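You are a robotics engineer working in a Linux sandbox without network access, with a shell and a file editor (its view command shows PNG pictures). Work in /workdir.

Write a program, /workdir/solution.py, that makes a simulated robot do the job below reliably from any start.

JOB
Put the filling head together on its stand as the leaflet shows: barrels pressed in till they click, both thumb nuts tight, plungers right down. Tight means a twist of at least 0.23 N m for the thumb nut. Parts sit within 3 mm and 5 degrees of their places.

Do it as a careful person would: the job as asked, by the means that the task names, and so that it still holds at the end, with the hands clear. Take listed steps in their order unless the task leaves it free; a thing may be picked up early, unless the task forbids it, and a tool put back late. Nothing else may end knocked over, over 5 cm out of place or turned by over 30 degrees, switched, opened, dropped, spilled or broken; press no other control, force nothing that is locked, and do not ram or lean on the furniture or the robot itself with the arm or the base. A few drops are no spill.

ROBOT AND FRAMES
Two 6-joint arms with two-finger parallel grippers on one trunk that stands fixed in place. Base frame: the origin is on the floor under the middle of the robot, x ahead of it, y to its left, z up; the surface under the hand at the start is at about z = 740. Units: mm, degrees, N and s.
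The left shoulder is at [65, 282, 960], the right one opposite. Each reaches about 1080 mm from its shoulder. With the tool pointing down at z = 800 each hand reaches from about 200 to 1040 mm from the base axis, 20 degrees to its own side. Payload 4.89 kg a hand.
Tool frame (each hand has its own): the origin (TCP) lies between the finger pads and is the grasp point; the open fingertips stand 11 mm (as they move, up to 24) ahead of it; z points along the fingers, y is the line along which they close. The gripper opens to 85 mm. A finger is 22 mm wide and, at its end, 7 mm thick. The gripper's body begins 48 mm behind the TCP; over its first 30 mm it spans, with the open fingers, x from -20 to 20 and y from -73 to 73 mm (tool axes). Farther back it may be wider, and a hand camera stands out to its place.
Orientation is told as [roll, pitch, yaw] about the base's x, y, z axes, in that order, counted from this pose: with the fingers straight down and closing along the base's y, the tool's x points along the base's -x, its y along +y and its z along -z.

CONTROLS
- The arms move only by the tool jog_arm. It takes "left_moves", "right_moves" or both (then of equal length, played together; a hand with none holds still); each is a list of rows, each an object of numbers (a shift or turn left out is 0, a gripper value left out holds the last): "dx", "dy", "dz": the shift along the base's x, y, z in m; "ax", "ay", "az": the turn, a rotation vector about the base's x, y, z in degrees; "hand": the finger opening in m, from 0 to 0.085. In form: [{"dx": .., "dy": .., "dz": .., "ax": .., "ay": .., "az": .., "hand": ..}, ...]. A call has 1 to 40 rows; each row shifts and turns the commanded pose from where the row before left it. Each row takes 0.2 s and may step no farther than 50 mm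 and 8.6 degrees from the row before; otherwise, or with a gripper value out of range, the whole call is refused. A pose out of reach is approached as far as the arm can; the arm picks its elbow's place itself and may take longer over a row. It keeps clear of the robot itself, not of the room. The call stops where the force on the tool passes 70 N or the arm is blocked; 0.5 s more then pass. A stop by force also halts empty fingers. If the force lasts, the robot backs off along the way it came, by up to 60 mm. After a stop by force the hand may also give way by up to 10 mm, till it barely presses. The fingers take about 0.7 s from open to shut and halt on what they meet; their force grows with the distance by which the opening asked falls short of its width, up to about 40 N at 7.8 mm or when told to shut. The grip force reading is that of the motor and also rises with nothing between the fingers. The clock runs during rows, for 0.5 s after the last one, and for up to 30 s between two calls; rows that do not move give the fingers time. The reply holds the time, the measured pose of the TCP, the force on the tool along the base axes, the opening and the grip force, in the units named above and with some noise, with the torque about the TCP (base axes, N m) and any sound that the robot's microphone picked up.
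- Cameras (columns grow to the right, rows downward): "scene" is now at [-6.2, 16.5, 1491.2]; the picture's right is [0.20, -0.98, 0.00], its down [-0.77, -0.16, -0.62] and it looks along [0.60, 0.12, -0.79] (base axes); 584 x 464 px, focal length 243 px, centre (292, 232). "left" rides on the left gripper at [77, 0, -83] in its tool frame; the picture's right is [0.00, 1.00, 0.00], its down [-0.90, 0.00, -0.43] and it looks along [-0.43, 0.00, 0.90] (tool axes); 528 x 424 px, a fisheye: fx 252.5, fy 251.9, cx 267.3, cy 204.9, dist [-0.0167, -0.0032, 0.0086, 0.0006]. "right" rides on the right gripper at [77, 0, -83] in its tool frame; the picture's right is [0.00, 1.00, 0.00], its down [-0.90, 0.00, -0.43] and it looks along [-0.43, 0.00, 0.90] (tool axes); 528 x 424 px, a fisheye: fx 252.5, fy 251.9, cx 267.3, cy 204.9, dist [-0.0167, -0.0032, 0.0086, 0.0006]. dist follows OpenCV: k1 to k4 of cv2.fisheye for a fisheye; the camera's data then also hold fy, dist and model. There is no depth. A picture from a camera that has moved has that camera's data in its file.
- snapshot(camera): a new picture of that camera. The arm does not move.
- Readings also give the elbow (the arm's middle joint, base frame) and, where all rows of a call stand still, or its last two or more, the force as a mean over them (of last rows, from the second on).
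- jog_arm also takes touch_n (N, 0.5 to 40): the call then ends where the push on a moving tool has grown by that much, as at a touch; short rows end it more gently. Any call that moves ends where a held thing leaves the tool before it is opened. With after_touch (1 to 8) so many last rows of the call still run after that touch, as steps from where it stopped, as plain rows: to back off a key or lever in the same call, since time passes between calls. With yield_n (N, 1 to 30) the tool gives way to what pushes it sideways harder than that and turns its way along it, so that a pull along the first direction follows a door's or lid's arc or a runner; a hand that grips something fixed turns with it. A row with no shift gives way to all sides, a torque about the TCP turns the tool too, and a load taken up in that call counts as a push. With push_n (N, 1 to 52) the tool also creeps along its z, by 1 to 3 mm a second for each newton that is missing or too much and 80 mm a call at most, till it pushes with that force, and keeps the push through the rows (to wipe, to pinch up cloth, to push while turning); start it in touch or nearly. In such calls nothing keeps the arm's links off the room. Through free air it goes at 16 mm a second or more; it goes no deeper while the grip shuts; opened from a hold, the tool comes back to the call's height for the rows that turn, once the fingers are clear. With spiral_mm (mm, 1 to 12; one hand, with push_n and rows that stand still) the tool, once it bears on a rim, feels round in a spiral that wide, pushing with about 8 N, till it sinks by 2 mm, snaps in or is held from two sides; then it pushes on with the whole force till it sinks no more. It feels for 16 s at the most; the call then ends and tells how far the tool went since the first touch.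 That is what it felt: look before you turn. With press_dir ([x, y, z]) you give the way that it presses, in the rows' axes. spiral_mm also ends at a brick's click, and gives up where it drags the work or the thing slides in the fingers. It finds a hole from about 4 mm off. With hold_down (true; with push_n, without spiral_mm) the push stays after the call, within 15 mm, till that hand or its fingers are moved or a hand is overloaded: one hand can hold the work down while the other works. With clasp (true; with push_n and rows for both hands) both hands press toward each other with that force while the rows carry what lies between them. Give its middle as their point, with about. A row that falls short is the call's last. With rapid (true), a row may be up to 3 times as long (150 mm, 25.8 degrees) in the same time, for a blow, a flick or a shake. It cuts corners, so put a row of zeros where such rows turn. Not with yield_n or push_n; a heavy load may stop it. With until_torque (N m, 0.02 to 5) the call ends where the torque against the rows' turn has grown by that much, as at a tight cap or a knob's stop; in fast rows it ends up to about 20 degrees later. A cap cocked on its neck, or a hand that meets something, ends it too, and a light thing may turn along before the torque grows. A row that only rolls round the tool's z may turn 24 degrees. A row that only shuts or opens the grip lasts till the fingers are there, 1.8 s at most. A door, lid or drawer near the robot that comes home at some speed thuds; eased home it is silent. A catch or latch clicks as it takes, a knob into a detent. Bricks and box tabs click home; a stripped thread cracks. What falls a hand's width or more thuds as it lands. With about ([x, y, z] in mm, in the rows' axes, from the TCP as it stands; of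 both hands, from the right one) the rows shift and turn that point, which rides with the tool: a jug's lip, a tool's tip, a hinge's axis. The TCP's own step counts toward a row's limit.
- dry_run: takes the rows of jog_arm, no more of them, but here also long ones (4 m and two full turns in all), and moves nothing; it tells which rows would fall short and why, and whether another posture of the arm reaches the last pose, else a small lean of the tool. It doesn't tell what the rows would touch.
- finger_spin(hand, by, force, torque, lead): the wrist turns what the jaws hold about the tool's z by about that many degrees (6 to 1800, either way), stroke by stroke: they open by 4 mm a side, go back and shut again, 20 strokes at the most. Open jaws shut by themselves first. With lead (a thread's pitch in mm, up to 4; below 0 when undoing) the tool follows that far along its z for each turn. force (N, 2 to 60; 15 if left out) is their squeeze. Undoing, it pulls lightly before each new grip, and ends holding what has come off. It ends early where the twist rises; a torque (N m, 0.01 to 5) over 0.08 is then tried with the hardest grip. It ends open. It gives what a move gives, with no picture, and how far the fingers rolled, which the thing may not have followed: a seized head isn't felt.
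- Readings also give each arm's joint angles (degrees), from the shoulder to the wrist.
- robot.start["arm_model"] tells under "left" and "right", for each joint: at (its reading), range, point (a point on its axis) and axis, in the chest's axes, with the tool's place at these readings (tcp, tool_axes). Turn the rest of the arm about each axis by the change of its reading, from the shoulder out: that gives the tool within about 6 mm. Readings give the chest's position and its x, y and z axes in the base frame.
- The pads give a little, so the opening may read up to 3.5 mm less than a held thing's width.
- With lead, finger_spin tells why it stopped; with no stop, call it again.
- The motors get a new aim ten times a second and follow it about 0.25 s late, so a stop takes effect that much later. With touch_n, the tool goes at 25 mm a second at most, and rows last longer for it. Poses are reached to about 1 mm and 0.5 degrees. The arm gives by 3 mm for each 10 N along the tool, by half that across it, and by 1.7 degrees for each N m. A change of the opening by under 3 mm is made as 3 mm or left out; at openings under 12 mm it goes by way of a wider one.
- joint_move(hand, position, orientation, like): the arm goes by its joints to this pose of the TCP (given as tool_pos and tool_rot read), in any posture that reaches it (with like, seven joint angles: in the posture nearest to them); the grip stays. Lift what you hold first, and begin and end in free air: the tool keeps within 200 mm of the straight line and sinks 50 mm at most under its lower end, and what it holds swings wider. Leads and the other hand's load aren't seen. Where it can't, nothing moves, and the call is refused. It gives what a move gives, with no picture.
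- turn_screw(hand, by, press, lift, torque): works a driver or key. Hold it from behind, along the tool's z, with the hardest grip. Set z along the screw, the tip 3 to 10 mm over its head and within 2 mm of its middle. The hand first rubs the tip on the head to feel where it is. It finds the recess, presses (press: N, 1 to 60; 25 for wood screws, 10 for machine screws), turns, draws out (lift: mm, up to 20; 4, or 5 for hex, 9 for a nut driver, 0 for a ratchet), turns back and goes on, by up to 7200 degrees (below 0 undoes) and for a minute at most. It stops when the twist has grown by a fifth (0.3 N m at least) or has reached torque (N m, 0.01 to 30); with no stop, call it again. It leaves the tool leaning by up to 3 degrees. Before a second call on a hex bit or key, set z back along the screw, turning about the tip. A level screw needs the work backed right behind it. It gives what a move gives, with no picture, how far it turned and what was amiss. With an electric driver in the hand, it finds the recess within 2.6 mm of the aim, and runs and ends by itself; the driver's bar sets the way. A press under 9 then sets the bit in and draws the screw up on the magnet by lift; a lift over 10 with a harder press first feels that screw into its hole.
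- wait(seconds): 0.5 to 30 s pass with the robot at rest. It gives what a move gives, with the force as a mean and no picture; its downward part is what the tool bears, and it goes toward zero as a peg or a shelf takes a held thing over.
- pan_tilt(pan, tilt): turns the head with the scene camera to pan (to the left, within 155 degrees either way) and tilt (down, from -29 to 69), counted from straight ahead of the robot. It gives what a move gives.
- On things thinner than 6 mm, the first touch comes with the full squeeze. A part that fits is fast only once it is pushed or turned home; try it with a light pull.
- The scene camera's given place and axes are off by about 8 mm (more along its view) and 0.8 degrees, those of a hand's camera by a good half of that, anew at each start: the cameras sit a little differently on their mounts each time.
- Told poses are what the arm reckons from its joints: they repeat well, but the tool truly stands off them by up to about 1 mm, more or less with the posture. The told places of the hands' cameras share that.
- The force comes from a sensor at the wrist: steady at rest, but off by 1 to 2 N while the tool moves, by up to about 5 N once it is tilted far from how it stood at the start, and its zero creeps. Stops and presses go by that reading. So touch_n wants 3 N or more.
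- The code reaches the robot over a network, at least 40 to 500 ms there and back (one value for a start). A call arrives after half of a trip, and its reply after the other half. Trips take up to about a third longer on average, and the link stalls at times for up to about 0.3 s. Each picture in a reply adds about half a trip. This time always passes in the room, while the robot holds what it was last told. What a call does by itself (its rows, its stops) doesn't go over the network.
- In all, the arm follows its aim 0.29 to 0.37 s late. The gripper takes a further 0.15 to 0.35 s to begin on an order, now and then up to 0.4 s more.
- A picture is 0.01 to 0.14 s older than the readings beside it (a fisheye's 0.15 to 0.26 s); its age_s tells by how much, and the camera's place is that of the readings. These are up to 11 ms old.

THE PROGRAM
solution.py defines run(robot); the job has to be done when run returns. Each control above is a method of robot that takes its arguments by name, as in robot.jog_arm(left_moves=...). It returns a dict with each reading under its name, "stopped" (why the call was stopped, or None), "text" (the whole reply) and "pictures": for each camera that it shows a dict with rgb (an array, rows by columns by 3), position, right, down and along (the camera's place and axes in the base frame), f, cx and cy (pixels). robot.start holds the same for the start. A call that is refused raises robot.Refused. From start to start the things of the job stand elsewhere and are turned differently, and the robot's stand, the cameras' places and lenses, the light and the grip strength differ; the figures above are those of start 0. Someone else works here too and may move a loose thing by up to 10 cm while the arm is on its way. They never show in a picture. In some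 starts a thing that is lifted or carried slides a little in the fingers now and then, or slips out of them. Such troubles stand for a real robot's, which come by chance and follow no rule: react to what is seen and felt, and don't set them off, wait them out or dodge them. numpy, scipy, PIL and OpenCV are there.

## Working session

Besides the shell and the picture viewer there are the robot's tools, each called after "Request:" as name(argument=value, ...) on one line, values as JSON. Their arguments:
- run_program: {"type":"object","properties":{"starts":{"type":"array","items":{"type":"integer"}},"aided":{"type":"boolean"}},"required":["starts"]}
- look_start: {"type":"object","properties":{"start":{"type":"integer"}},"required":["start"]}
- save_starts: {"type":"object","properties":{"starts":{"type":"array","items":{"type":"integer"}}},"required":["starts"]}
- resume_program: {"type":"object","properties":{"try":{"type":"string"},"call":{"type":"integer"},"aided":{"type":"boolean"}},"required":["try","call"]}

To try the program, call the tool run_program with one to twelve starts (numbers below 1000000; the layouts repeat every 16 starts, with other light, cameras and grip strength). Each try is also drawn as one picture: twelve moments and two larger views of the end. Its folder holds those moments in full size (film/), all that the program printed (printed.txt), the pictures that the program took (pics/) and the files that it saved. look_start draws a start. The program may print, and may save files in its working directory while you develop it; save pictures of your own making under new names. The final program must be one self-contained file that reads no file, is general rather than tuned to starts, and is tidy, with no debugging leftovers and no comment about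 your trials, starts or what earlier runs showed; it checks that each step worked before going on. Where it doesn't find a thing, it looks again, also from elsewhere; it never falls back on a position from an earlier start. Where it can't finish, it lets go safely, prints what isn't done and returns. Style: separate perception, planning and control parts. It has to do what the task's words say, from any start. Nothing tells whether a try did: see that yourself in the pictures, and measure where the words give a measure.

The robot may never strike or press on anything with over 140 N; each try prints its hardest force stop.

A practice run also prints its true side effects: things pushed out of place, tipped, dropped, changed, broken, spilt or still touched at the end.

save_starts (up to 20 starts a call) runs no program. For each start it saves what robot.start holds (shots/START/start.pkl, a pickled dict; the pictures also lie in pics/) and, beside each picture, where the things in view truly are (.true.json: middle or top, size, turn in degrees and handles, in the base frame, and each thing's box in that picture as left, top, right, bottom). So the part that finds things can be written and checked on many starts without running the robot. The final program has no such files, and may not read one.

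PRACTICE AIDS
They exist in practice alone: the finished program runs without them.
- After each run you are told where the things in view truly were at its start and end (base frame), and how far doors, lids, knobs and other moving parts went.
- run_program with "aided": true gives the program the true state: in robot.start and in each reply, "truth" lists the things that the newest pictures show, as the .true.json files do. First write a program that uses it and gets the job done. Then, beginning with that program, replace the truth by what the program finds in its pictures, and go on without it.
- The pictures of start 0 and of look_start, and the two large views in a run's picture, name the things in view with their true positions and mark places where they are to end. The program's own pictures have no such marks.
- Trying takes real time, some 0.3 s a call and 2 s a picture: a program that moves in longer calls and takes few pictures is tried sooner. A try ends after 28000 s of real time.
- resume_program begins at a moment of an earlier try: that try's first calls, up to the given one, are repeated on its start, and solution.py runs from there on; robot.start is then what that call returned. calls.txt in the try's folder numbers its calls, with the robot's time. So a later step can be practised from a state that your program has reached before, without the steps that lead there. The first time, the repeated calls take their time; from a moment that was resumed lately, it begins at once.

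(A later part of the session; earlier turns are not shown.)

Request:
run_program(starts=[41,42,43,44,45,46,47,48,51,56], aided=true)

```text
start 41: the program ran to its end; ended at 1060 s after 253 calls; force stops 0; side effects: none; picture: runs/015_start41/film.png
truly, at the start (base frame, mm): filling nozzle middle [888.0, 83.0, 754.0], turned -58.0 degrees; dosing plunger middle [684.0, -256.0, 803.0], turned -90.0 degrees; filling nozzle middle [546.0, 124.0, 754.0], turned -130.0 degrees; dosing plunger middle [684.0, -300.0, 803.0], turned -90.0 degrees; filling nozzle middle [480.0, -62.0, 754.0], turned 104.0 degrees; dosing plunger middle [684.0, -344.0, 803.0], turned -90.0 degrees; guide plate middle [554.0, -85.0, 760.0], turned -90.0 degrees; dosing barrel middle [869.0, 175.0, 751.0], turned -142.0 degrees; dosing barrel middle [678.0, 201.0, 755.0], turned -53.0 degrees; dosing barrel middle [661.0, 63.0, 755.0], turned 159.0 degrees; thumb nut middle [483.0, -126.0, 748.0], turned -171.0 degrees; thumb nut middle [605.0, -354.0, 748.0], turned 18.0 degrees
truly, at the end (base frame, mm): filling nozzle middle [674.0, -127.0, 801.0], turned 123.0 degrees; dosing plunger middle [674.0, -44.0, 875.0], turned 44.0 degrees; filling nozzle middle [674.0, -43.0, 801.0], turned -106.0 degrees; dosing plunger middle [674.0, -127.0, 875.0], turned 55.0 degrees; filling nozzle middle [674.0, -85.0, 801.0], turned -167.0 degrees; dosing plunger middle [674.0, -85.0, 875.0], turned 15.0 degrees; guide plate middle [675.0, -85.0, 884.0], turned -90.0 degrees; dosing barrel middle [674.0, -85.0, 858.0], turned 173.0 degrees; dosing barrel middle [674.0, -127.0, 858.0], turned -151.0 degrees; dosing barrel middle [674.0, -43.0, 858.0], turned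 105.0 degrees; thumb nut middle [674.0, -179.0, 896.0], turned -92.0 degrees; thumb nut middle [674.0, 9.0, 896.0], turned 58.0 degrees; cell cover middle [589.0, -520.0, 748.0], turned -90.0 degrees
Nozzle 1 is set into the shelf.
Nozzle 2 is set into the shelf.
Nozzle 3 is set into the shelf.
Barrel 1 is pressed in till it clicked.
Barrel 2 is pressed in till it clicked.
Mishap: the barrel slipped out of the left hand.
Barrel 3 is pressed in till it clicked.
Guide plate 1 is pressed down to its stop.
Thumb nut 1 is tightened to 0.4 N m.
Thumb nut 2 is tightened to 0.4 N m.
Plunger 1 is pressed down to its stop.
Plunger 2 is pressed down to its stop.
Plunger 3 is pressed down to its stop.
The filling head is put together.

start 42: the program ran to its end; ended at 939 s after 253 calls; force stops 0; side effects: none; picture: runs/015_start42/film.png
truly, at the start (base frame, mm): filling nozzle middle [526.0, 153.0, 754.0], turned 156.0 degrees; dosing plunger middle [734.0, -156.0, 803.0], turned -90.0 degrees; filling nozzle middle [674.0, 9.0, 754.0], turned 51.0 degrees; dosing plunger middle [734.0, -200.0, 803.0], turned -90.0 degrees; filling nozzle middle [596.0, 365.0, 754.0], turned 95.0 degrees; dosing plunger middle [734.0, -244.0, 803.0], turned -90.0 degrees; guide plate middle [604.0, 15.0, 760.0], turned -90.0 degrees; dosing barrel middle [842.0, 331.0, 751.0], turned -69.0 degrees; dosing barrel middle [829.0, 244.0, 751.0], turned -69.0 degrees; dosing barrel middle [802.0, 163.0, 751.0], turned 156.0 degrees; thumb nut middle [797.0, -145.0, 748.0], turned 108.0 degrees; thumb nut middle [545.0, -207.0, 748.0], turned -134.0 degrees; battery cell middle [729.0, -398.0, 778.0], turned -90.0 degrees; battery cell middle [729.0, -442.0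, 778.0], turned -90.0 degrees; cell cover middle [639.0, -420.0, 748.0], turned -90.0 degrees
truly, at the end (base frame, mm): filling nozzle middle [724.0, 15.0, 801.0], turned 166.0 degrees; dosing plunger middle [724.0, 57.0, 875.0], turned 45.0 degrees; filling nozzle middle [724.0, 57.0, 801.0], turned -120.0 degrees; dosing plunger middle [724.0, -27.0, 875.0], turned 30.0 degrees; filling nozzle middle [724.0, -27.0, 801.0], turned 61.0 degrees; dosing plunger middle [723.0, 15.0, 875.0], turned 15.0 degrees; guide plate middle [724.0, 15.0, 884.0], turned -90.0 degrees; dosing barrel middle [724.0, -27.0, 858.0], turned -177.0 degrees; dosing barrel middle [724.0, 57.0, 858.0], turned 161.0 degrees; dosing barrel middle [724.0, 15.0, 858.0], turned 167.0 degrees; thumb nut middle [724.0, 109.0, 896.0], turned -122.0 degrees; thumb nut middle [724.0, -79.0, 896.0], turned -64.0 degrees
Nozzle 1 is set into the shelf.
The nozzle isn't home yet.
Nozzle 2 is set into the shelf.
Nozzle 3 is set into the shelf.
Barrel 1 is pressed in till it clicked.
Barrel 2 is pressed in till it clicked.
Barrel 3 is pressed in till it clicked.
Guide plate 1 is pressed down to its stop.
Thumb nut 1 is tightened to 0.4 N m.
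Thumb nut 2 is tightened to 0.4 N m.
Plunger 1 is pressed down to its stop.
Plunger 2 is pressed down to its stop.
Plunger 3 is pressed down to its stop.
The filling head is put together.

start 43: the program ran to its end; ended at 1121 s after 248 calls; force stops 0; side effects: none; picture: runs/015_start43/film.png
truly, at the start (base frame, mm): filling nozzle middle [786.0, 300.0, 754.0], turned 89.0 degrees; dosing plunger middle [684.0, -206.0, 803.0], turned -90.0 degrees; filling nozzle middle [473.0, 183.0, 754.0], turned 76.0 degrees; dosing plunger middle [684.0, -250.0, 803.0], turned -90.0 degrees; filling nozzle middle [630.0, -183.0, 750.0], turned -146.0 degrees; dosing plunger middle [684.0, -294.0, 803.0], turned -90.0 degrees; guide plate middle [554.0, -35.0, 760.0], turned -90.0 degrees; dosing barrel middle [632.0, 317.0, 751.0], turned -31.0 degrees; dosing barrel middle [768.0, 212.0, 751.0], turned -31.0 degrees; dosing barrel middle [730.0, 94.0, 753.0], turned 54.0 degrees; thumb nut middle [624.0, -224.0, 748.0], turned 163.0 degrees; thumb nut middle [513.0, -335.0, 748.0], turned 11.0 degrees; battery cell middle [679.0, -448.0, 778.0], turned -90.0 degrees; cell cover middle [589.0, -470.0, 748.0], turned -90.0 degrees; battery cell middle [679.0, -492.0, 778.0], turned -90.0 degrees
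truly, at the end (base frame, mm): filling nozzle middle [674.0, -77.0, 801.0], turned 119.0 degrees; dosing plunger middle [674.0, 7.0, 875.0], turned 45.0 degrees; filling nozzle middle [674.0, -35.0, 801.0], turned 169.0 degrees; dosing plunger middle [674.0, -77.0, 875.0], turned 45.0 degrees; filling nozzle middle [674.0, 7.0, 801.0], turned 64.0 degrees; dosing plunger middle [674.0, -36.0, 875.0], turned 15.0 degrees; guide plate middle [674.0, -35.0, 884.0], turned -90.0 degrees; dosing barrel middle [674.0, -35.0, 858.0], turned 165.0 degrees; dosing barrel middle [674.0, -77.0, 858.0], turned -160.0 degrees; dosing barrel middle [674.0, 7.0, 858.0], turned 177.0 degrees; thumb nut middle [674.0, 59.0, 896.0], turned -14.0 degrees; thumb nut middle [674.0, -129.0, 896.0], turned 116.0 degrees; cell cover middle [589.0, -470.0, 748.0], turned -90.0 degrees
Nozzle 1 is set into the shelf.
Nozzle 2 is set into the shelf.
Nozzle 3 is set into the shelf.
Barrel 1 is pressed in till it clicked.
Barrel 2 is pressed in till it clicked.
Barrel 3 is pressed in till it clicked.
Guide plate 1 is pressed down to its stop.
The thumb nut isn't where it was; looking for it.
Thumb nut 1 is tightened to 0.4 N m.
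Thumb nut 2 is tightened to 0.4 N m.
Plunger 1 is pressed down to its stop.
Plunger 2 is pressed down to its stop.
Plunger 3 is pressed down to its stop.
The filling head is put together.

start 44: the program ran to its end; ended at 1199 s after 351 calls; force stops 0; side effects: none; picture: runs/015_start44/film.png
truly, at the start (base frame, mm): filling nozzle middle [762.0, 184.0, 754.0], turned 161.0 degrees; dosing plunger middle [684.0, -106.0, 803.0], turned -90.0 degrees; filling nozzle middle [720.0, 404.0, 754.0], turned -8.0 degrees; dosing plunger middle [684.0, -150.0, 803.0], turned -90.0 degrees; filling nozzle middle [558.0, 251.0, 754.0], turned -75.0 degrees; dosing plunger middle [684.0, -194.0, 803.0], turned -90.0 degrees; guide plate middle [554.0, 65.0, 760.0], turned -90.0 degrees; dosing barrel middle [592.0, 406.0, 751.0], turned 61.0 degrees; dosing barrel middle [776.0, 283.0, 751.0], turned -54.0 degrees; dosing barrel middle [658.0, 195.0, 751.0], turned 81.0 degrees; thumb nut middle [450.0, -6.0, 748.0], turned -4.0 degrees; thumb nut middle [582.0, -221.0, 748.0], turned -56.0 degrees; battery cell middle [679.0, -348.0, 778.0], turned -90.0 degrees
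truly, at the end (base frame, mm): filling nozzle middle [674.0, 23.0, 801.0], turned 133.0 degrees; dosing plunger middle [674.0, 107.0, 875.0], turned 45.0 degrees; filling nozzle middle [674.0, 65.0, 801.0], turned 166.0 degrees; dosing plunger middle [674.0, 23.0, 875.0], turned 45.0 degrees; filling nozzle middle [674.0, 107.0, 801.0], turned -130.0 degrees; dosing plunger middle [674.0, 65.0, 875.0], turned 14.0 degrees; guide plate middle [675.0, 65.0, 884.0], turned 90.0 degrees; dosing barrel middle [674.0, 65.0, 858.0], turned 165.0 degrees; dosing barrel middle [674.0, 23.0, 858.0], turned -163.0 degrees; dosing barrel middle [674.0, 107.0, 858.0], turned 175.0 degrees; thumb nut middle [674.0, 159.0, 896.0], turned 76.0 degrees; thumb nut middle [674.0, -29.0, 896.0], turned 21.0 degrees; vaporiser body middle [619.0, -540.0, 778.0], turned -90.0 degrees; cell cover middle [589.0, -370.0, 748.0], turned -90.0 degrees
Nozzle 1 is set into the shelf.
Nozzle 2 is set into the shelf.
Nozzle 3 is set into the shelf.
Barrel 1 is pressed in till it clicked.
Barrel 2 is pressed in till it clicked.
No barrel can be gripped as it lies.
No barrel can be gripped as it lies.
No barrel can be gripped as it lies.
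No barrel can be gripped as it lies.
No barrel can be gripped as it lies.
No barrel can be gripped as it lies.
No barrel can be gripped as it lies.
Barrel 3 is pressed in till it clicked.
Guide plate 1 is pressed down to its stop.
Thumb nut 1 is tightened to 0.4 N m.
Thumb nut 2 is tightened to 0.4 N m.
Plunger 1 is pressed down to its stop.
Plunger 2 is pressed down to its stop.
Plunger 3 is pressed down to its stop.
The filling head is put together.

start 45: the program ran to its end; ended at 978 s after 251 calls; force stops 0; side effects: none; picture: runs/015_start45/film.png
truly, at the start (base frame, mm): filling nozzle middle [760.0, 294.0, 754.0], turned 133.0 degrees; dosing plunger middle [734.0, -256.0, 803.0], turned -90.0 degrees; filling nozzle middle [823.0, -124.0, 754.0], turned 166.0 degrees; dosing plunger middle [734.0, -300.0, 803.0], turned -90.0 degrees; filling nozzle middle [495.0, 135.0, 754.0], turned -51.0 degrees; dosing plunger middle [734.0, -344.0, 803.0], turned -90.0 degrees; guide plate middle [604.0, -85.0, 760.0], turned -90.0 degrees; dosing barrel middle [794.0, 244.0, 751.0], turned -121.0 degrees; dosing barrel middle [806.0, 138.0, 751.0], turned -117.0 degrees; dosing barrel middle [741.0, 67.0, 755.0], turned 109.0 degrees; thumb nut middle [557.0, -245.0, 748.0], turned 44.0 degrees; thumb nut middle [612.0, -285.0, 748.0], turned -127.0 degrees
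truly, at the end (base frame, mm): filling nozzle middle [724.0, -43.0, 801.0], turned -106.0 degrees; dosing plunger middle [724.0, -43.0, 875.0], turned 45.0 degrees; filling nozzle middle [724.0, -127.0, 801.0], turned 131.0 degrees; dosing plunger middle [724.0, -127.0, 875.0], turned 30.0 degrees; filling nozzle middle [724.0, -85.0, 801.0], turned 170.0 degrees; dosing plunger middle [724.0, -85.0, 875.0], turned 15.0 degrees; guide plate middle [724.0, -84.0, 884.0], turned -90.0 degrees; dosing barrel middle [724.0, -85.0, 858.0], turned 36.0 degrees; dosing barrel middle [724.0, -127.0, 858.0], turned -171.0 degrees; dosing barrel middle [724.0, -43.0, 858.0], turned 165.0 degrees; thumb nut middle [724.0, -179.0, 896.0], turned 118.0 degrees; thumb nut middle [724.0, 9.0, 896.0], turned -49.0 degrees
Nozzle 1 is set into the shelf.
Nozzle 2 is set into the shelf.
Nozzle 3 is set into the shelf.
Barrel 1 is pressed in till it clicked.
Barrel 2 is pressed in till it clicked.
Barrel 3 is pressed in till it clicked.
Guide plate 1 is pressed down to its stop.
Thumb nut 1 is tightened to 0.4 N m.
Thumb nut 2 is tightened to 0.4 N m.
Plunger 1 is pressed down to its stop.
Plunger 2 is pressed down to its stop.
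Plunger 3 is pressed down to its stop.
The filling head is put together.

start 46: the program ran to its end; ended at 1130 s after 250 calls; force stops 0; side effects: none; picture: runs/015_start46/film.png
truly, at the start (base frame, mm): filling nozzle middle [828.0, 11.0, 754.0], turned -152.0 degrees; dosing plunger middle [734.0, -256.0, 803.0], turned -90.0 degrees; filling nozzle middle [439.0, 49.0, 754.0], turned 129.0 degrees; dosing plunger middle [734.0, -300.0, 803.0], turned -90.0 degrees; filling nozzle middle [774.0, 284.0, 754.0], turned -33.0 degrees; dosing plunger middle [734.0, -344.0, 803.0], turned -90.0 degrees; guide plate middle [604.0, -85.0, 760.0], turned -90.0 degrees; dosing barrel middle [639.0, 259.0, 751.0], turned 135.0 degrees; dosing barrel middle [818.0, 93.0, 751.0], turned 159.0 degrees; dosing barrel middle [691.0, 84.0, 751.0], turned -22.0 degrees; thumb nut middle [656.0, -284.0, 748.0], turned 109.0 degrees; thumb nut middle [667.0, -371.0, 748.0], turned 6.0 degrees; cell cover middle [639.0, -520.0, 748.0], turned -90.0 degrees; battery cell middle [729.0, -498.0, 778.0], turned -90.0 degrees
truly, at the end (base frame, mm): filling nozzle middle [724.0, -43.0, 801.0], turned -106.0 degrees; dosing plunger middle [723.0, -43.0, 875.0], turned 30.0 degrees; filling nozzle middle [724.0, -85.0, 801.0], turned 169.0 degrees; dosing plunger middle [723.0, -127.0, 875.0], turned -150.0 degrees; filling nozzle middle [724.0, -127.0, 801.0], turned 117.0 degrees; dosing plunger middle [723.0, -85.0, 875.0], turned 15.0 degrees; guide plate middle [724.0, -86.0, 884.0], turned -90.0 degrees; dosing barrel middle [724.0, -85.0, 858.0], turned 167.0 degrees; dosing barrel middle [724.0, -127.0, 858.0], turned -158.0 degrees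; dosing barrel middle [724.0, -43.0, 858.0], turned 150.0 degrees; thumb nut middle [724.0, 9.0, 896.0], turned 143.0 degrees; thumb nut middle [724.0, -179.0, 896.0], turned 25.0 degrees
Nozzle 1 is set into the shelf.
Nozzle 2 is set into the shelf.
Nozzle 3 is set into the shelf.
Barrel 1 is pressed in till it clicked.
Barrel 2 is pressed in till it clicked.
Barrel 3 is pressed in till it clicked.
Guide plate 1 is pressed down to its stop.
Thumb nut 1 is tightened to 0.4 N m.
Thumb nut 2 is tightened to 0.4 N m.
Plunger 1 is pressed down to its stop.
Plunger 2 is pressed down to its stop.
Plunger 3 is pressed down to its stop.
The filling head is put together.

start 47: the program ran to its end; ended at 967 s after 261 calls; force stops 0; side effects: none; picture: runs/015_start47/film.png
truly, at the start (base frame, mm): filling nozzle middle [728.0, 99.0, 754.0], turned -44.0 degrees; dosing plunger middle [634.0, -156.0, 803.0], turned -90.0 degrees; filling nozzle middle [709.0, -6.0, 754.0], turned -69.0 degrees; dosing plunger middle [634.0, -200.0, 803.0], turned -90.0 degrees; filling nozzle middle [436.0, 135.0, 754.0], turned -62.0 degrees; dosing plunger middle [634.0, -244.0, 803.0], turned -90.0 degrees; guide plate middle [504.0, 15.0, 760.0], turned -90.0 degrees; dosing barrel middle [776.0, 324.0, 751.0], turned 82.0 degrees; dosing barrel middle [714.0, 253.0, 751.0], turned -170.0 degrees; dosing barrel middle [700.0, 181.0, 751.0], turned 129.0 degrees; thumb nut middle [486.0, -141.0, 748.0], turned -32.0 degrees; thumb nut middle [727.0, -251.0, 748.0], turned 175.0 degrees; battery cell middle [629.0, -398.0, 778.0], turned -90.0 degrees; leaflet middle [872.0, -40.0, 873.0], turned -87.0 degrees; cell cover middle [539.0, -420.0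, 748.0], turned -90.0 degrees; battery cell middle [629.0, -442.0, 778.0], turned -90.0 degrees
truly, at the end (base frame, mm): filling nozzle middle [624.0, -27.0, 801.0], turned 106.0 degrees; dosing plunger middle [623.0, 57.0, 875.0], turned -150.0 degrees; filling nozzle middle [624.0, 57.0, 801.0], turned -132.0 degrees; dosing plunger middle [623.0, -27.0, 875.0], turned 45.0 degrees; filling nozzle middle [624.0, 15.0, 801.0], turned -166.0 degrees; dosing plunger middle [624.0, 15.0, 875.0], turned -165.0 degrees; guide plate middle [624.0, 15.0, 884.0], turned 90.0 degrees; dosing barrel middle [624.0, 15.0, 858.0], turned 178.0 degrees; dosing barrel middle [624.0, -27.0, 858.0], turned -164.0 degrees; dosing barrel middle [624.0, 57.0, 858.0], turned 165.0 degrees; thumb nut middle [624.0, -79.0, 896.0], turned 45.0 degrees; thumb nut middle [624.0, 109.0, 896.0], turned -106.0 degrees; cell cover middle [539.0, -420.0, 748.0], turned -90.0 degrees; vaporiser body middle [569.0, -590.0, 778.0], turned -90.0 degrees; battery cell middle [629.0, -442.0, 778.0], turned -90.0 degrees; battery cell middle [629.0, -398.0, 778.0], turned -90.0 degrees
Nozzle 1 is set into the shelf.
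Nozzle 2 is set into the shelf.
Nozzle 3 is set into the shelf.
Barrel 1 is pressed in till it clicked.
Barrel 2 is pressed in till it clicked.
Barrel 3 is pressed in till it clicked.
The guide plate met a rim; lifting it again.
Guide plate 1 is pressed down to its stop.
Thumb nut 1 is tightened to 0.4 N m.
Thumb nut 2 is tightened to 0.4 N m.
Plunger 1 is pressed down to its stop.
Plunger 2 is pressed down to its stop.
Plunger 3 is pressed down to its stop.
The filling head is put together.

start 48: the program ran to its end; ended at 1091 s after 271 calls; force stops 0; side effects: none; picture: runs/015_start48/film.png
truly, at the start (base frame, mm): filling nozzle middle [426.0, 327.0, 754.0], turned 89.0 degrees; dosing plunger middle [634.0, -106.0, 803.0], turned -90.0 degrees; filling nozzle middle [477.0, 228.0, 754.0], turned -102.0 degrees; dosing plunger middle [634.0, -150.0, 803.0], turned -90.0 degrees; filling nozzle middle [715.0, 349.0, 754.0], turned -73.0 degrees; dosing plunger middle [634.0, -194.0, 803.0], turned -90.0 degrees; guide plate middle [504.0, 65.0, 760.0], turned -90.0 degrees; dosing barrel middle [578.0, 367.0, 751.0], turned -150.0 degrees; dosing barrel middle [614.0, 298.0, 755.0], turned 164.0 degrees; dosing barrel middle [662.0, 213.0, 754.0], turned 7.0 degrees; thumb nut middle [418.0, 40.0, 748.0], turned 92.0 degrees; thumb nut middle [546.0, -166.0, 748.0], turned -134.0 degrees; battery cell middle [629.0, -348.0, 778.0], turned -90.0 degrees; battery cell middle [629.0, -392.0, 778.0], turned -90.0 degrees; cell cover middle [539.0, -370.0, 748.0], turned -90.0 degrees; leaflet middle [878.0, 26.0, 873.0], turned -92.0 degrees
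truly, at the end (base frame, mm): filling nozzle middle [624.0, 65.0, 801.0], turned 153.0 degrees; dosing plunger middle [623.0, 107.0, 875.0], turned 45.0 degrees; filling nozzle middle [624.0, 107.0, 801.0], turned -106.0 degrees; dosing plunger middle [623.0, 23.0, 875.0], turned 45.0 degrees; filling nozzle middle [624.0, 23.0, 801.0], turned 124.0 degrees; dosing plunger middle [624.0, 65.0, 875.0], turned 15.0 degrees; guide plate middle [624.0, 65.0, 884.0], turned 90.0 degrees; dosing barrel middle [624.0, 65.0, 858.0], turned 157.0 degrees; dosing barrel middle [624.0, 107.0, 858.0], turned 149.0 degrees; dosing barrel middle [624.0, 23.0, 858.0], turned -161.0 degrees; thumb nut middle [624.0, -29.0, 896.0], turned 171.0 degrees; thumb nut middle [624.0, 159.0, 896.0], turned -42.0 degrees; vaporiser body middle [569.0, -540.0, 778.0], turned -90.0 degrees; cell cover middle [539.0, -370.0, 748.0], turned -90.0 degrees; battery cell middle [629.0, -392.0, 778.0], turned -90.0 degrees; battery cell middle [629.0, -348.0, 778.0], turned -90.0 degrees
Nozzle 1 is set into the shelf.
Nozzle 2 is set into the shelf.
Nozzle 3 is set into the shelf.
Barrel 1 is pressed in till it clicked.
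Barrel 2 is pressed in till it clicked.
Mishap: the barrel slipped out of the left hand.
Barrel 3 is pressed in till it clicked.
Guide plate 1 is pressed down to its stop.
Mishap: the thumb nut slipped out of the right hand.
Thumb nut 1 is tightened to 0.4 N m.
Thumb nut 2 is tightened to 0.4 N m.
Plunger 1 is pressed down to its stop.
Plunger 2 is pressed down to its stop.
Plunger 3 is pressed down to its stop.
The filling head is put together.

start 51: the program ran to its end; ended at 1053 s after 272 calls; force stops 0; side effects: none; picture: runs/015_start51/film.png
truly, at the start (base frame, mm): filling nozzle middle [578.0, 280.0, 750.0], turned 157.0 degrees; dosing plunger middle [634.0, -156.0, 803.0], turned -90.0 degrees; filling nozzle middle [413.0, 159.0, 754.0], turned -99.0 degrees; dosing plunger middle [634.0, -200.0, 803.0], turned -90.0 degrees; filling nozzle middle [534.0, -19.0, 750.0], turned -136.0 degrees; dosing plunger middle [634.0, -244.0, 803.0], turned -90.0 degrees; guide plate middle [504.0, 15.0, 760.0], turned -90.0 degrees; dosing barrel middle [777.0, 271.0, 751.0], turned 119.0 degrees; dosing barrel middle [675.0, 164.0, 753.0], turned -63.0 degrees; dosing barrel middle [730.0, 134.0, 751.0], turned -3.0 degrees; thumb nut middle [589.0, -193.0, 748.0], turned 6.0 degrees; thumb nut middle [499.0, -343.0, 748.0], turned -131.0 degrees; battery cell middle [629.0, -398.0, 778.0], turned -90.0 degrees
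truly, at the end (base frame, mm): filling nozzle middle [624.0, -27.0, 801.0], turned -20.0 degrees; dosing plunger middle [624.0, 57.0, 875.0], turned 29.0 degrees; filling nozzle middle [624.0, 15.0, 801.0], turned 172.0 degrees; dosing plunger middle [623.0, -27.0, 875.0], turned 56.0 degrees; filling nozzle middle [624.0, 57.0, 801.0], turned 32.0 degrees; dosing plunger middle [624.0, 15.0, 875.0], turned 15.0 degrees; guide plate middle [624.0, 15.0, 884.0], turned -90.0 degrees; dosing barrel middle [624.0, 15.0, 858.0], turned 174.0 degrees; dosing barrel middle [624.0, -27.0, 858.0], turned -156.0 degrees; dosing barrel middle [624.0, 57.0, 858.0], turned 178.0 degrees; thumb nut middle [624.0, 109.0, 896.0], turned 4.0 degrees; thumb nut middle [624.0, -79.0, 896.0], turned -58.0 degrees; cell cover middle [539.0, -420.0, 748.0], turned -90.0 degrees; vaporiser body middle [569.0, -590.0, 778.0], turned -90.0 degrees; battery cell middle [629.0, -442.0, 778.0], turned -90.0 degrees; battery cell middle [629.0, -398.0, 778.0], turned -90.0 degrees
Nozzle 1 is set into the shelf.
Nozzle 2 is set into the shelf.
Nozzle 3 is set into the shelf.
The barrel isn't where it was; looking for it.
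Barrel 1 is pressed in till it clicked.
Barrel 2 is pressed in till it clicked.
Barrel 3 is pressed in till it clicked.
Guide plate 1 is pressed down to its stop.
Thumb nut 1 is tightened to 0.4 N m.
Thumb nut 2 is tightened to 0.4 N m.
Plunger 1 is pressed down to its stop.
Plunger 2 is pressed down to its stop.
Plunger 3 is pressed down to its stop.
The filling head is put together.

start 56: the program ran to its end; ended at 886 s after 237 calls; force stops 0; side effects: none; picture: runs/015_start56/film.png
truly, at the start (base frame, mm): filling nozzle middle [427.0, -25.0, 754.0], turned -127.0 degrees; dosing plunger middle [634.0, -206.0, 803.0], turned -90.0 degrees; filling nozzle middle [524.0, 305.0, 754.0], turned -143.0 degrees; dosing plunger middle [634.0, -250.0, 803.0], turned -90.0 degrees; filling nozzle middle [371.0, 131.0, 754.0], turned 176.0 degrees; dosing plunger middle [634.0, -294.0, 803.0], turned -90.0 degrees; guide plate middle [504.0, -35.0, 760.0], turned -90.0 degrees; dosing barrel middle [806.0, 261.0, 751.0], turned 20.0 degrees; dosing barrel middle [715.0, 154.0, 751.0], turned 146.0 degrees; dosing barrel middle [572.0, 168.0, 751.0], turned 3.0 degrees; thumb nut middle [435.0, -173.0, 748.0], turned -145.0 degrees; thumb nut middle [515.0, -240.0, 748.0], turned -134.0 degrees; battery cell middle [629.0, -448.0, 778.0], turned -90.0 degrees; battery cell middle [629.0, -492.0, 778.0], turned -90.0 degrees; cell cover middle [539.0, -470.0, 748.0], turned -90.0 degrees; leaflet middle [849.0, -62.0, 873.0], turned -83.0 degrees
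truly, at the end (base frame, mm): filling nozzle middle [624.0, 7.0, 801.0], turned -109.0 degrees; dosing plunger middle [623.0, 7.0, 875.0], turned -161.0 degrees; filling nozzle middle [624.0, -77.0, 801.0], turned 118.0 degrees; dosing plunger middle [624.0, -78.0, 875.0], turned -145.0 degrees; filling nozzle middle [624.0, -35.0, 801.0], turned 162.0 degrees; dosing plunger middle [623.0, -35.0, 875.0], turned 15.0 degrees; guide plate middle [624.0, -35.0, 884.0], turned 90.0 degrees; dosing barrel middle [624.0, -35.0, 858.0], turned 161.0 degrees; dosing barrel middle [624.0, -77.0, 858.0], turned 122.0 degrees; dosing barrel middle [624.0, 7.0, 858.0], turned -16.0 degrees; thumb nut middle [624.0, -129.0, 896.0], turned -68.0 degrees; thumb nut middle [624.0, 59.0, 896.0], turned -56.0 degrees; cell cover middle [539.0, -470.0, 748.0], turned -90.0 degrees; battery cell middle [629.0, -492.0, 778.0], turned -90.0 degrees; battery cell middle [629.0, -448.0, 778.0], turned -90.0 degrees; vaporiser body middle [569.0, -640.0, 778.0], turned -90.0 degrees
Nozzle 1 is set into the shelf.
Nozzle 2 is set into the shelf.
Nozzle 3 is set into the shelf.
Barrel 1 is pressed in till it clicked.
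Barrel 2 is pressed in till it clicked.
Barrel 3 is pressed in till it clicked.
Guide plate 1 is pressed down to its stop.
Thumb nut 1 is tightened to 0.4 N m.
Thumb nut 2 is tightened to 0.4 N m.
Plunger 1 is pressed down to its stop.
Plunger 2 is pressed down to its stop.
Plunger 3 is pressed down to its stop.
The filling head is put together.
```

```bash
cd /workdir && ls runs/015_start44 && grep -n "No barrel" runs/015_start44/log.txt | head -3 && awk '/Barrel 2 is/{f=1} f{print} /Barrel 3 is/{exit}' runs/015_start44/log.txt | cut -c1-220 | head -150
```

```text
calls.pkl
calls.txt
film
film.png
log.txt
pics
printed.txt
solution.py
185:!!! No barrel can be gripped as it lies.
194:!!! No barrel can be gripped as it lies.
202:!!! No barrel can be gripped as it lies.
!!! Barrel 2 is pressed in till it clicked.
next_pick None (1.6s)
!!! No barrel can be gripped as it lies.
  #135 r7 t398 l jog 27  [651.1 213.1 891.7] F[0 1 -0] w27.0  
  #136 r2 snap left
  #137 r4 t402 l jog 18  [599.9 165.8 875.6] F[1 0 2] w27.0  
  #138 r2 snap left
  #139 r7 t409 l jog 30  [694.1 250.2 875.4] F[-0 -0 -2] w27.0  
  #140 r2 snap left
find_parts 3v barrel [-16 130 11]90 (0.9s)
next_pick None (1.5s)
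!!! No barrel can be gripped as it lies.
  #141 r4 snap left
  #142 r4 t417 l jog 14  [651.5 213.6 891.6] F[1 1 -1] w27.0  
  #143 r2 snap left
  #144 r4 t422 l jog 19  [599.0 165.1 874.8] F[0 0 2] w27.0  
  #145 r2 snap left
find_parts 3v barrel [-16 130 11]90 (0.9s)
next_pick None (1.4s)
!!! No barrel can be gripped as it lies.
  #146 r5 snap left
  #147 r6 t431 l jog 25  [661.4 261.5 876.5] F[-0 0 -2] w27.0  
  #148 r2 snap left
  #149 r2 t434 l jog 9  [650.9 213.0 890.7] F[0 1 -1] w27.0  
  #150 r2 snap left
find_parts 3v barrel [-16 130 11]90 (0.9s)
next_pick None (1.5s)
!!! No barrel can be gripped as it lies.
  #151 r4 snap left
  #152 r4 t442 l jog 19  [600.3 165.6 874.9] F[1 1 2] w27.0  
  #153 r2 snap left
  #154 r6 t449 l jog 30  [693.4 250.4 876.2] F[0 -0 -2] w27.0  
  #155 r3 snap left
find_parts 3v barrel [-16 130 11]90 (1.0s)
next_pick None (1.6s)
!!! No barrel can be gripped as it lies.
  #156 r4 snap left
  #157 r4 t456 l jog 14  [650.7 213.3 890.9] F[0 1 -1] w27.0  
  #158 r2 snap left
  #159 r4 t461 l jog 19  [600.0 165.4 876.6] F[1 1 1] w27.0  
  #160 r2 snap left
find_parts 3v barrel [-16 131 11]90 (0.9s)
  #161 r4 t467 r jog 20  [380.3 -480.1 1120.0] F[1 1 1] w85.1  
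  #162 r3 t470 l jog 12  [523.9 295.1 1039.5] F[-0 -1 -0] w27.0  
  #163 r2 snap left
  #164 r2 t473 l jog 12  [763.9 325.1 1058.9] F[0 -0 -0] w27.0  
  #165 r2 snap left
  #166 r2 t476 l jog 13  [724.5 134.8 1049.7] F[0 -0 -0] w27.0  
  #167 r2 snap left
  #168 r3 t480 l jog 15  [643.3 75.5 955.2] F[0 -0 1] w27.0  
  #169 r2 snap left
  #170 r5 t486 l jog 25  [643.4 24.8 954.6] F[-1 1 -1] w27.0  
  #171 r2 snap left
  #172 r3 t490 l jog 16  [522.8 104.7 910.0] F[0 1 1] w27.0  
  #173 r2 snap left
  #174 r2 t493 l jog 9  [624.4 279.8 919.2] F[-0 -0 -0] w27.0  
  #175 r2 snap left
  #176 r2 t496 l jog 11  [413.3 124.6 999.6] F[0 -1 -0] w27.0  
  #177 r2 snap left
  #178 r3 t499 l jog 13  [443.8 464.4 1019.4] F[-0 -0 -1] w27.0  
  #179 r2 snap left
  #180 r3 t502 l jog 12  [734.4 494.9 1039.2] F[-0 -0 -0] w27.0  
  #181 r2 snap left
  #182 r2 t506 l jog 13  [874.2 394.8 1068.8] F[-0 0 0] w27.0  
  #183 r2 snap left
  #184 r4 t510 l jog 18  [379.8 479.3 1120.1] F[0 0 -0] w27.0  
  #185 r3 t514 r jog 14  [523.9 -164.9 1038.2] F[1 -0 0] w85.1  
  #186 r2 snap right
  #187 r3 t517 r jog 12  [763.7 -195.2 1058.9] F[0 0 1] w85.1  
  #188 r2 snap right
  #189 r3 t520 r jog 13  [723.3 -5.1 1048.9] F[1 -0 1] w85.1  
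  #190 r2 snap right
  #191 r3 t524 r jog 15  [644.7 54.4 954.1] F[1 0 1] w85.1  
  #192 r2 snap right
  #193 r5 t530 r jog 25  [644.7 105.5 954.1] F[1 -0 0] w85.1  
  #194 r2 snap right
  #195 r3 t534 r jog 16  [523.5 25.7 909.1] F[-0 2 1] w85.1  
  #196 r2 snap right
  #197 r2 t537 r jog 9  [624.5 -150.6 919.5] F[0 0 0] w85.1  
  #198 r2 snap right
  #199 r2 t540 r jog 11  [414.3 5.4 998.5] F[2 -1 -0] w85.1  
  #200 r2 snap right
  #201 r3 t543 r jog 13  [444.7 -334.5 1018.2] F[1 0 1] w85.1  
  #202 r2 snap right
  #203 r3 t546 r jog 12  [733.5 -363.9 1039.2] F[1 1 1] w85.1  
  #204 r2 snap right
  #205 r2 t549 r jog 12  [873.2 -265.4 1069.0] F[0 0 1] w85.1  
  #206 r2 snap right
find_parts 22v guide plate [-120 -0 20]0 (9.4s)
find_parts 22v plunger [10 -171 63]0; [10 -259 63]0; [10 -215 63]0 (2.2s)
find_parts 22v barrel [-16 130 11]90 (2.9s)
find_parts 22v thumb nut [-92 -286 8]0; [-224 -71 8]0 (3.9s)
next_pick None (1.5s)
!!! No barrel can be gripped as it lies.
  #207 r17 t576 l jog 18  [661.5 261.2 875.7] F[-0 1 -2] w27.0  
  #208 r2 snap left
  #209 r4 t582 l jog 25  [599.7 165.5 876.8] F[0 0 2] w27.0  
  #210 r2 snap left
  #211 r3 t587 l jog 18  [650.5 213.0 890.3] F[-1 1 -2] w27.0  
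  #212 r2 snap left
find_parts 3v barrel [-16 130 11]90 (0.9s)
next_pick None (1.5s)
!!! No barrel can be gripped as it lies.
  #213 r3 snap left
  #214 r3 t595 l jog 18  [600.1 165.5 876.3] F[0 0 2] w27.0  
  #215 r2 snap left
  #216 r5 t602 l jog 30  [693.5 250.3 876.4] F[-1 -0 -2] w27.0  
  #217 r2 snap left
find_parts 3v barrel [-16 130 11]90 (0.9s)
next_pick === barrel left direct=False at[-16 130 11] slant78 w22 c3.1 open28 lean15 camz1.0 lift1 (1.6s)
  #218 r4 t609 l jog 20  [631.9 211.8 813.1] F[-0 1 -1] w27.0  
  #219 r2 snap left
fit_again barrel m0.82 s0.57 moved[0.0 -0.4 0.0] 0.0deg err[0.3 -0.0 -0.7] tilt 89.6/90 (0.2s)
  #220 r3 t614 l jog 16 touch_n=5.0 [640.5 202.5 770.0] F[-0 1 -0] w27.0  
  #221 r2 t615 l jog 3  [640.5 202.2 770.2] F[-0 -0 -0] w21.7  
  #222 r3 t618 l jog 11 touch_n=10 [640.2 202.4 810.2] F[-0 1 -1] w21.7  
laying_out [-249 166 31] (0.2s)
  #223 r6 t622 l jog 17  [424.3 231.4 805.2] F[-0 1 -1] w21.7  
  #224 r5 t627 l jog 22 touch_n=4 [423.9 231.5 770.4] F[1 1 0] w21.7 stopped in row 18 (left hand): TOUCH 
  #225 r1 t628 l jog 3  [423.9 231.5 770.4] F[0 1 -1] w27.0  
  #226 r3 t631 l jog 12 touch_n=10 [418.9 239.4 814.5] F[-0 1 -1] w27.0  
  #227 r2 snap left
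  #228 r4 t636 l jog 18  [491.7 245.7 876.0] F[-0 -2 -1] w27.0  
  #229 r2 snap left
  #230 r7 t645 l jog 40  [464.1 156.6 876.2] F[0 -3 2] w27.0  
  #231 r1 t646 l jog 2  [463.9 156.7 876.3] F[0 -3 2] w27.0  
  #232 r2 snap left
find_parts 3v barrel [-240 150 11]90 (0.6s)
next_pick === barrel left direct=True at[-240 150 11] slant55 w22 c0.3 open38 lean35 camz-0.8 lift1 (0.1s)
  #233 r4 t654 l jog 26  [460.1 168.2 803.1] F[0 -3 2] w37.6  
  #234 r2 snap left
fit_again barrel m0.83 s0.76 moved[0.1 0.3 0.0] 0.0deg err[0.2 0.5 -1.0] tilt 90.0/90 (0.2s)
  #235 r3 t658 l jog 16 touch_n=5.0 [447.5 192.6 767.7] F[0 -4 2] w37.6  
  #236 r1 t660 l jog 3  [447.5 192.6 767.7] F[0 -4 3] w21.7  
  #237 r3 t662 l jog 11 touch_n=10 [447.3 192.3 807.5] F[-0 -3 1] w21.7  
  #238 r6 t668 l jog 24  [656.9 111.7 910.3] F[0 2 0] w21.7  
  #239 r2 snap left
  #240 r5 t674 r jog 24  [759.5 -44.0 934.2] F[1 -1 0] w85.1  
  #241 r2 snap right
fit_held 2v barrel m0.87 s0.55 moved[-1.1 0.3 -0.5] 0.4deg err[1.0 -0.4 -0.0] tilt 0.5/179 (0.4s)
line_up short0 az-15 (1.0s)
  #242 r5 t678 l jog 16 touch_n=5.0 [657.9 110.3 886.0] F[0 2 4] w21.7  
lower True part-seat [0.2 -0.8 1.4] (0.0s)
  #243 r4 t682 l jog 20 touch_n=22.0 [657.7 110.8 884.6] F[1 1 1] w21.7 stopped in row 13 (left hand): TOUCH ['heard: snap']
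  #244 r2 t683 l jog 3  [657.8 110.5 884.2] F[1 1 1] w26.2  
  #245 r2 t686 l jog 11 touch_n=10 [623.2 119.7 910.3] F[0 2 0] w26.2  
  #246 r2 snap left
  #247 r2 snap right
fit_upright 2v barrel m0.82 s0.52 moved[-0.5 -0.4 0.2] 0.9deg err[-0.5 -0.4 -0.6] tilt 0.9/180 (0.0s)
!!! Barrel 3 is pressed in till it clicked.
```

```bash
cd /workdir && awk '/Nozzle 1 is/{f=1} f{print} /Nozzle 2 is/{exit}' runs/015_start42/log.txt | cut -c1-220 | head -70
```

```text
!!! Nozzle 1 is set into the shelf.
next_pick === nozzle left direct=True at[-128 350 14] slant55 w28 c0.5 open44 lean35 camz-0.8 lift1 (0.9s)
  #45 r4 t134 l jog 22  [598.8 335.4 812.1] F[-1 -2 2] w44.0  
  #46 r2 snap left
fit_again nozzle m0.88 s0.71 moved[-0.5 -0.1 0.0] 0.3deg err[-0.0 -0.5 -0.2] tilt 89.5/89 (0.3s)
  #47 r3 t138 l jog 17 touch_n=5.0 [597.5 333.9 767.4] F[-1 -2 2] w44.0  
  #48 r2 t140 l jog 3  [597.5 333.9 767.4] F[-1 -2 2] w28.1  
  #49 r4 t143 l jog 11 touch_n=10 [597.2 333.8 807.2] F[-2 -1 2] w28.1  
  #50 r9 t149 l jog 26  [717.4 -15.7 885.3] F[3 1 -2] w28.1  
  #51 r2 snap left
  #52 r2 snap right
fit_held 2v nozzle m0.90 s0.54 moved[-0.7 0.7 -0.8] 0.9deg err[0.2 -0.5 0.5] tilt 1.1/0 (0.5s)
  #53 r3 t151 l jog 3 touch_n=5.0 [717.4 -16.4 885.1] F[2 1 -2] w28.1  
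line_up short12 az-60 (1.2s)
  #54 r8 t157 l jog 24 touch_n=5.0 [717.4 -16.4 843.9] F[2 1 -2] w28.1  
lower True part-seat [0.2 -0.1 12.2] (0.0s)
  #55 r2 t159 l jog 3  [717.3 -16.4 843.9] F[2 1 -2] w33.3  
  #56 r3 t162 l jog 12 touch_n=10 [717.7 -16.8 889.0] F[2 0 -3] w33.3  
  #57 r3 snap left
  #58 r2 snap right
fit_upright 2v nozzle m0.77 s0.29 moved[-0.1 -1.1 5.0] 0.7deg err[-0.7 -1.7 0.1] tilt 0.7/14 (0.1s)
  #59 r2 snap left
  #60 r2 snap right
  #61 r4 t168 r jog 20  [634.3 -180.3 811.2] F[-2 1 0] w85.1  
  #62 r2 snap right
  #63 r6 t177 r jog 40  [557.4 -42.1 812.2] F[-1 1 1] w85.1  
  #64 r2 t179 r jog 7  [548.0 -25.1 811.1] F[-0 2 0] w85.1  
  #65 r2 snap right
fit_upright 4v nozzle m0.79 s0.36 moved[-0.8 1.0 2.0] 2.3deg err[-1.4 0.4 -2.9] tilt 2.3/14 (0.1s)
!!! The nozzle isn't home yet.
next_pick === nozzle right direct=True at[-1 -41 63] slant0 w28 c0.0 open34 lean2 camz0.0 lift1 (1.1s)
  #66 r5 t186 l jog 23  [379.1 480.1 1120.5] F[0 0 0] w33.3  
  #67 r4 t191 r jog 16  [722.0 -24.0 885.1] F[-0 0 0] w34.4  
  #68 r2 snap right
fit_again nozzle m0.88 s0.42 moved[-1.7 2.4 -0.0] 0.2deg err[-3.0 2.9 -2.9] tilt 2.3/14 (0.3s)
  #69 r4 t196 r jog 17 touch_n=5.0 [722.0 -23.0 840.2] F[-0 -0 0] w34.4  
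  #70 r2 t198 r jog 3  [721.6 -23.2 840.1] F[-2 -2 -0] w27.8  
  #71 r5 t201 r jog 12 touch_n=10 [721.9 -23.2 885.0] F[0 -0 -1] w27.8  
  #72 r5 t204 r jog 12  [724.6 -27.4 891.8] F[-0 0 -0] w27.8  
  #73 r2 snap right
  #74 r8 t209 l jog 21  [812.5 122.3 918.7] F[1 2 -2] w33.3  
  #75 r3 snap left
fit_held 2v nozzle m0.90 s0.54 moved[-2.2 -4.0 2.1] 8.5deg err[-0.1 -0.6 -0.2] tilt 8.4/9 (0.6s)
  #76 r4 t212 r jog 5  [724.5 -27.6 891.2] F[-1 0 -0] w27.8  
  #77 r2 snap right
  #78 r2 snap left
fit_held 2v nozzle m0.90 s0.60 moved[0.0 0.1 0.3] 0.1deg err[0.7 -0.3 0.3] tilt 0.1/1 (0.6s)
line_up short8 az69 (2.1s)
  #79 r10 t218 r jog 25 touch_n=5.0 [724.8 -27.4 845.1] F[-2 -0 2] w27.8  
lower True part-seat [0.5 0.5 9.1] (0.0s)
  #80 r2 t220 r jog 3  [724.7 -27.5 844.0] F[-0 1 0] w32.9  
  #81 r3 t223 r jog 12 touch_n=10 [722.8 -33.3 889.0] F[-0 0 0] w32.9  
  #82 r2 snap right
  #83 r2 snap left
fit_upright 2v nozzle m0.84 s0.43 moved[0.2 1.0 -0.7] 0.9deg err[0.6 0.4 -0.6] tilt 0.9/0 (0.0s)
!!! Nozzle 2 is set into the shelf.
```

```bash
cd /workdir && for d in runs/01[245]_*; do awk -v d=$d '/^next_pick/{k=$3} /^line_up/{s=$2} /^lower/{l=$0} /^fit_upright/ && k=="nozzle" && s!=""{print d, s, $0; s=""}' $d/log.txt | sed 's/runs.//; s/fit_upright//; s/ (.*//' ; done | sort -k2,2 | awk '{print}' | cut -c1-130 | grep -v short2
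```

```text
014_start33 short12  2v nozzle m0.53 s0.61 moved[0.6 -0.1 0.1] 1.3deg err[0.4 -0.5 -0.6] tilt 1.3/0
015_start42 short12  2v nozzle m0.77 s0.29 moved[-0.1 -1.1 5.0] 0.7deg err[-0.7 -1.7 0.1] tilt 0.7/14
012_start19 short5  2v nozzle m0.82 s0.58 moved[-0.3 -0.3 0.7] 0.2deg err[-0.7 -0.3 0.4] tilt 0.2/0
012_start19 short5  2v nozzle m0.89 s0.67 moved[0.3 0.7 0.1] 0.7deg err[-0.1 0.7 -0.2] tilt 0.7/0
012_start20 short5  2v nozzle m0.82 s0.66 moved[-0.6 -0.1 -0.0] 0.3deg err[-0.4 -0.4 -0.2] tilt 0.3/0
012_start24 short5  2v nozzle m0.46 s0.61 moved[-0.1 0.6 -0.7] 0.7deg err[0.3 0.8 -1.0] tilt 0.7/0
012_start24 short5  2v nozzle m0.53 s0.52 moved[-0.2 -0.1 -0.0] 1.2deg err[0.2 0.1 -0.3] tilt 1.2/0
014_start32 short5  2v nozzle m0.87 s0.64 moved[0.4 0.1 0.3] 0.7deg err[1.1 0.1 0.9] tilt 0.7/0
014_start32 short5  2v nozzle m0.88 s0.64 moved[-0.5 -0.1 0.2] 1.0deg err[0.3 -0.1 0.7] tilt 1.0/0
014_start33 short5  2v nozzle m0.86 s0.52 moved[0.1 0.2 0.2] 0.8deg err[-0.0 -0.2 -0.6] tilt 0.8/0
014_start33 short5  2v nozzle m0.89 s0.60 moved[0.4 0.7 0.1] 1.0deg err[0.3 0.3 -0.6] tilt 1.0/0
014_start34 short5  2v nozzle m0.82 s0.50 moved[0.3 0.6 0.5] 1.5deg err[0.4 0.8 -0.2] tilt 1.5/0
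014_start34 short5  2v nozzle m0.87 s0.59 moved[-0.5 0.2 0.4] 0.6deg err[-0.5 0.4 -0.2] tilt 0.6/0
014_start37 short5  2v nozzle m0.87 s0.64 moved[0.1 -0.0 0.5] 0.5deg err[-0.0 0.4 -0.6] tilt 0.5/0
014_start37 short5  2v nozzle m0.88 s0.65 moved[-0.2 0.3 0.0] 0.4deg err[-0.4 0.8 -1.1] tilt 0.4/0
014_start38 short5  2v nozzle m0.87 s0.61 moved[0.1 -0.4 0.4] 0.5deg err[0.2 0.0 0.4] tilt 0.5/0
014_start39 short5  2v nozzle m0.85 s0.55 moved[0.1 0.4 0.2] 1.5deg err[0.1 0.4 -0.4] tilt 1.5/0
014_start39 short5  2v nozzle m0.87 s0.59 moved[0.2 0.2 0.3] 0.3deg err[0.1 0.1 -0.2] tilt 0.3/0
015_start41 short5  2v nozzle m0.85 s0.57 moved[-0.4 0.2 -0.0] 0.7deg err[-0.4 0.2 -0.6] tilt 0.7/0
015_start41 short5  2v nozzle m0.89 s0.55 moved[-0.0 -0.2 -0.3] 1.5deg err[-0.0 -0.3 -0.9] tilt 1.5/0
015_start42 short5  2v nozzle m0.87 s0.59 moved[0.3 -0.2 -0.1] 0.7deg err[0.8 -0.8 0.0] tilt 0.7/0
015_start42 short5  2v nozzle m0.87 s0.62 moved[-0.5 -0.1 0.2] 1.6deg err[0.0 -0.7 0.3] tilt 1.6/0
015_start43 short5  2v nozzle m0.85 s0.60 moved[0.0 0.2 -0.4] 0.3deg err[0.1 0.3 -0.7] tilt 0.3/0
015_start43 short5  2v nozzle m0.87 s0.58 moved[-0.3 -0.3 -0.0] 1.0deg err[-0.2 -0.2 -0.4] tilt 1.0/0
015_start44 short5  2v nozzle m0.84 s0.60 moved[0.2 -0.4 -0.6] 0.3deg err[0.1 -0.4 -1.3] tilt 0.3/0
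015_start44 short5  2v nozzle m0.88 s0.53 moved[-0.1 0.4 0.2] 1.6deg err[-0.1 0.4 -0.6] tilt 1.6/0
015_start45 short5  2v nozzle m0.84 s0.56 moved[-0.5 -0.0 0.2] 1.5deg err[-0.5 0.0 -0.5] tilt 1.5/0
015_start45 short5  2v nozzle m0.88 s0.54 moved[-0.6 0.2 -0.2] 1.9deg err[-0.6 0.3 -0.9] tilt 1.9/0
015_start45 short5  2v nozzle m0.88 s0.67 moved[0.2 -0.4 -0.3] 0.7deg err[0.2 -0.4 -1.0] tilt 0.7/0
015_start46 short5  2v nozzle m0.84 s0.48 moved[-0.1 -0.2 -0.6] 1.7deg err[-0.4 -0.0 -1.2] tilt 1.7/0
015_start46 short5  2v nozzle m0.88 s0.55 moved[0.2 -0.0 -0.0] 0.5deg err[-0.0 0.1 -0.6] tilt 0.5/0
015_start46 short5  2v nozzle m0.88 s0.61 moved[0.3 0.1 0.2] 0.6deg err[0.0 0.3 -0.4] tilt 0.6/0
015_start47 short5  2v nozzle m0.82 s0.58 moved[0.1 0.2 -0.4] 0.9deg err[-0.4 0.5 -1.2] tilt 0.9/0
015_start47 short5  2v nozzle m0.88 s0.63 moved[-0.1 -0.2 -0.2] 0.9deg err[-0.6 0.2 -1.0] tilt 0.9/0
015_start48 short5  2v nozzle m0.89 s0.57 moved[0.0 0.0 -0.0] 0.7deg err[-0.1 0.0 -0.7] tilt 0.7/0
015_start48 short5  2v nozzle m0.89 s0.60 moved[0.2 0.4 0.0] 0.9deg err[0.0 0.4 -0.7] tilt 0.9/0
015_start51 short5  2v nozzle m0.85 s0.59 moved[-0.3 -0.0 0.4] 1.2deg err[-0.5 -0.2 -0.4] tilt 1.2/0
015_start51 short5  2v nozzle m0.86 s0.65 moved[0.2 -0.1 0.0] 0.6deg err[0.0 -0.3 -0.7] tilt 0.6/0
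015_start51 short5  2v nozzle m0.88 s0.55 moved[-0.3 0.3 0.3] 0.6deg err[-0.5 0.1 -0.5] tilt 0.6/0
015_start56 short5  2v nozzle m0.87 s0.60 moved[0.1 -0.2 -0.2] 1.1deg err[0.4 -0.6 -0.5] tilt 1.1/0
015_start56 short5  2v nozzle m0.87 s0.61 moved[-0.0 0.6 0.1] 1.0deg err[0.3 0.2 -0.2] tilt 1.0/0
012_start20 short8  2v nozzle m0.88 s0.55 moved[-0.3 0.2 0.0] 1.1deg err[-0.1 -0.0 -0.1] tilt 1.1/0
012_start20 short8  2v nozzle m0.89 s0.68 moved[-0.3 0.2 -0.0] 0.5deg err[-0.1 -0.0 -0.1] tilt 0.5/0
014_start34 short8  2v nozzle m0.80 s0.57 moved[0.4 0.6 0.1] 0.4deg err[0.3 0.8 -0.5] tilt 0.4/0
014_start37 short8  2v nozzle m0.86 s0.63 moved[0.0 0.3 0.3] 1.4deg err[-0.0 0.8 -0.8] tilt 1.4/0
014_start38 short8  2v nozzle m0.87 s0.59 moved[0.2 0.3 -0.0] 0.4deg err[0.2 0.8 0.0] tilt 0.4/0
014_start39 short8  2v nozzle m0.88 s0.51 moved[-0.2 0.3 0.3] 0.7deg err[-0.2 0.3 -0.3] tilt 0.7/0
015_start42 short8  2v nozzle m0.84 s0.43 moved[0.2 1.0 -0.7] 0.9deg err[0.6 0.4 -0.6] tilt 0.9/0
015_start44 short8  2v nozzle m0.87 s0.51 moved[0.1 0.1 0.5] 1.3deg err[-0.0 0.1 -0.3] tilt 1.3/0
015_start47 short8  2v nozzle m0.86 s0.57 moved[0.4 -1.1 -0.2] 1.0deg err[-0.0 -0.7 -1.0] tilt 1.0/0
015_start48 short8  2v nozzle m0.84 s0.57 moved[-0.2 0.2 0.5] 1.3deg err[-0.3 0.1 -0.2] tilt 1.3/0
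015_start56 short8  2v nozzle m0.85 s0.58 moved[0.0 0.1 0.3] 1.1deg err[0.3 -0.3 0.1] tilt 1.1/0
```

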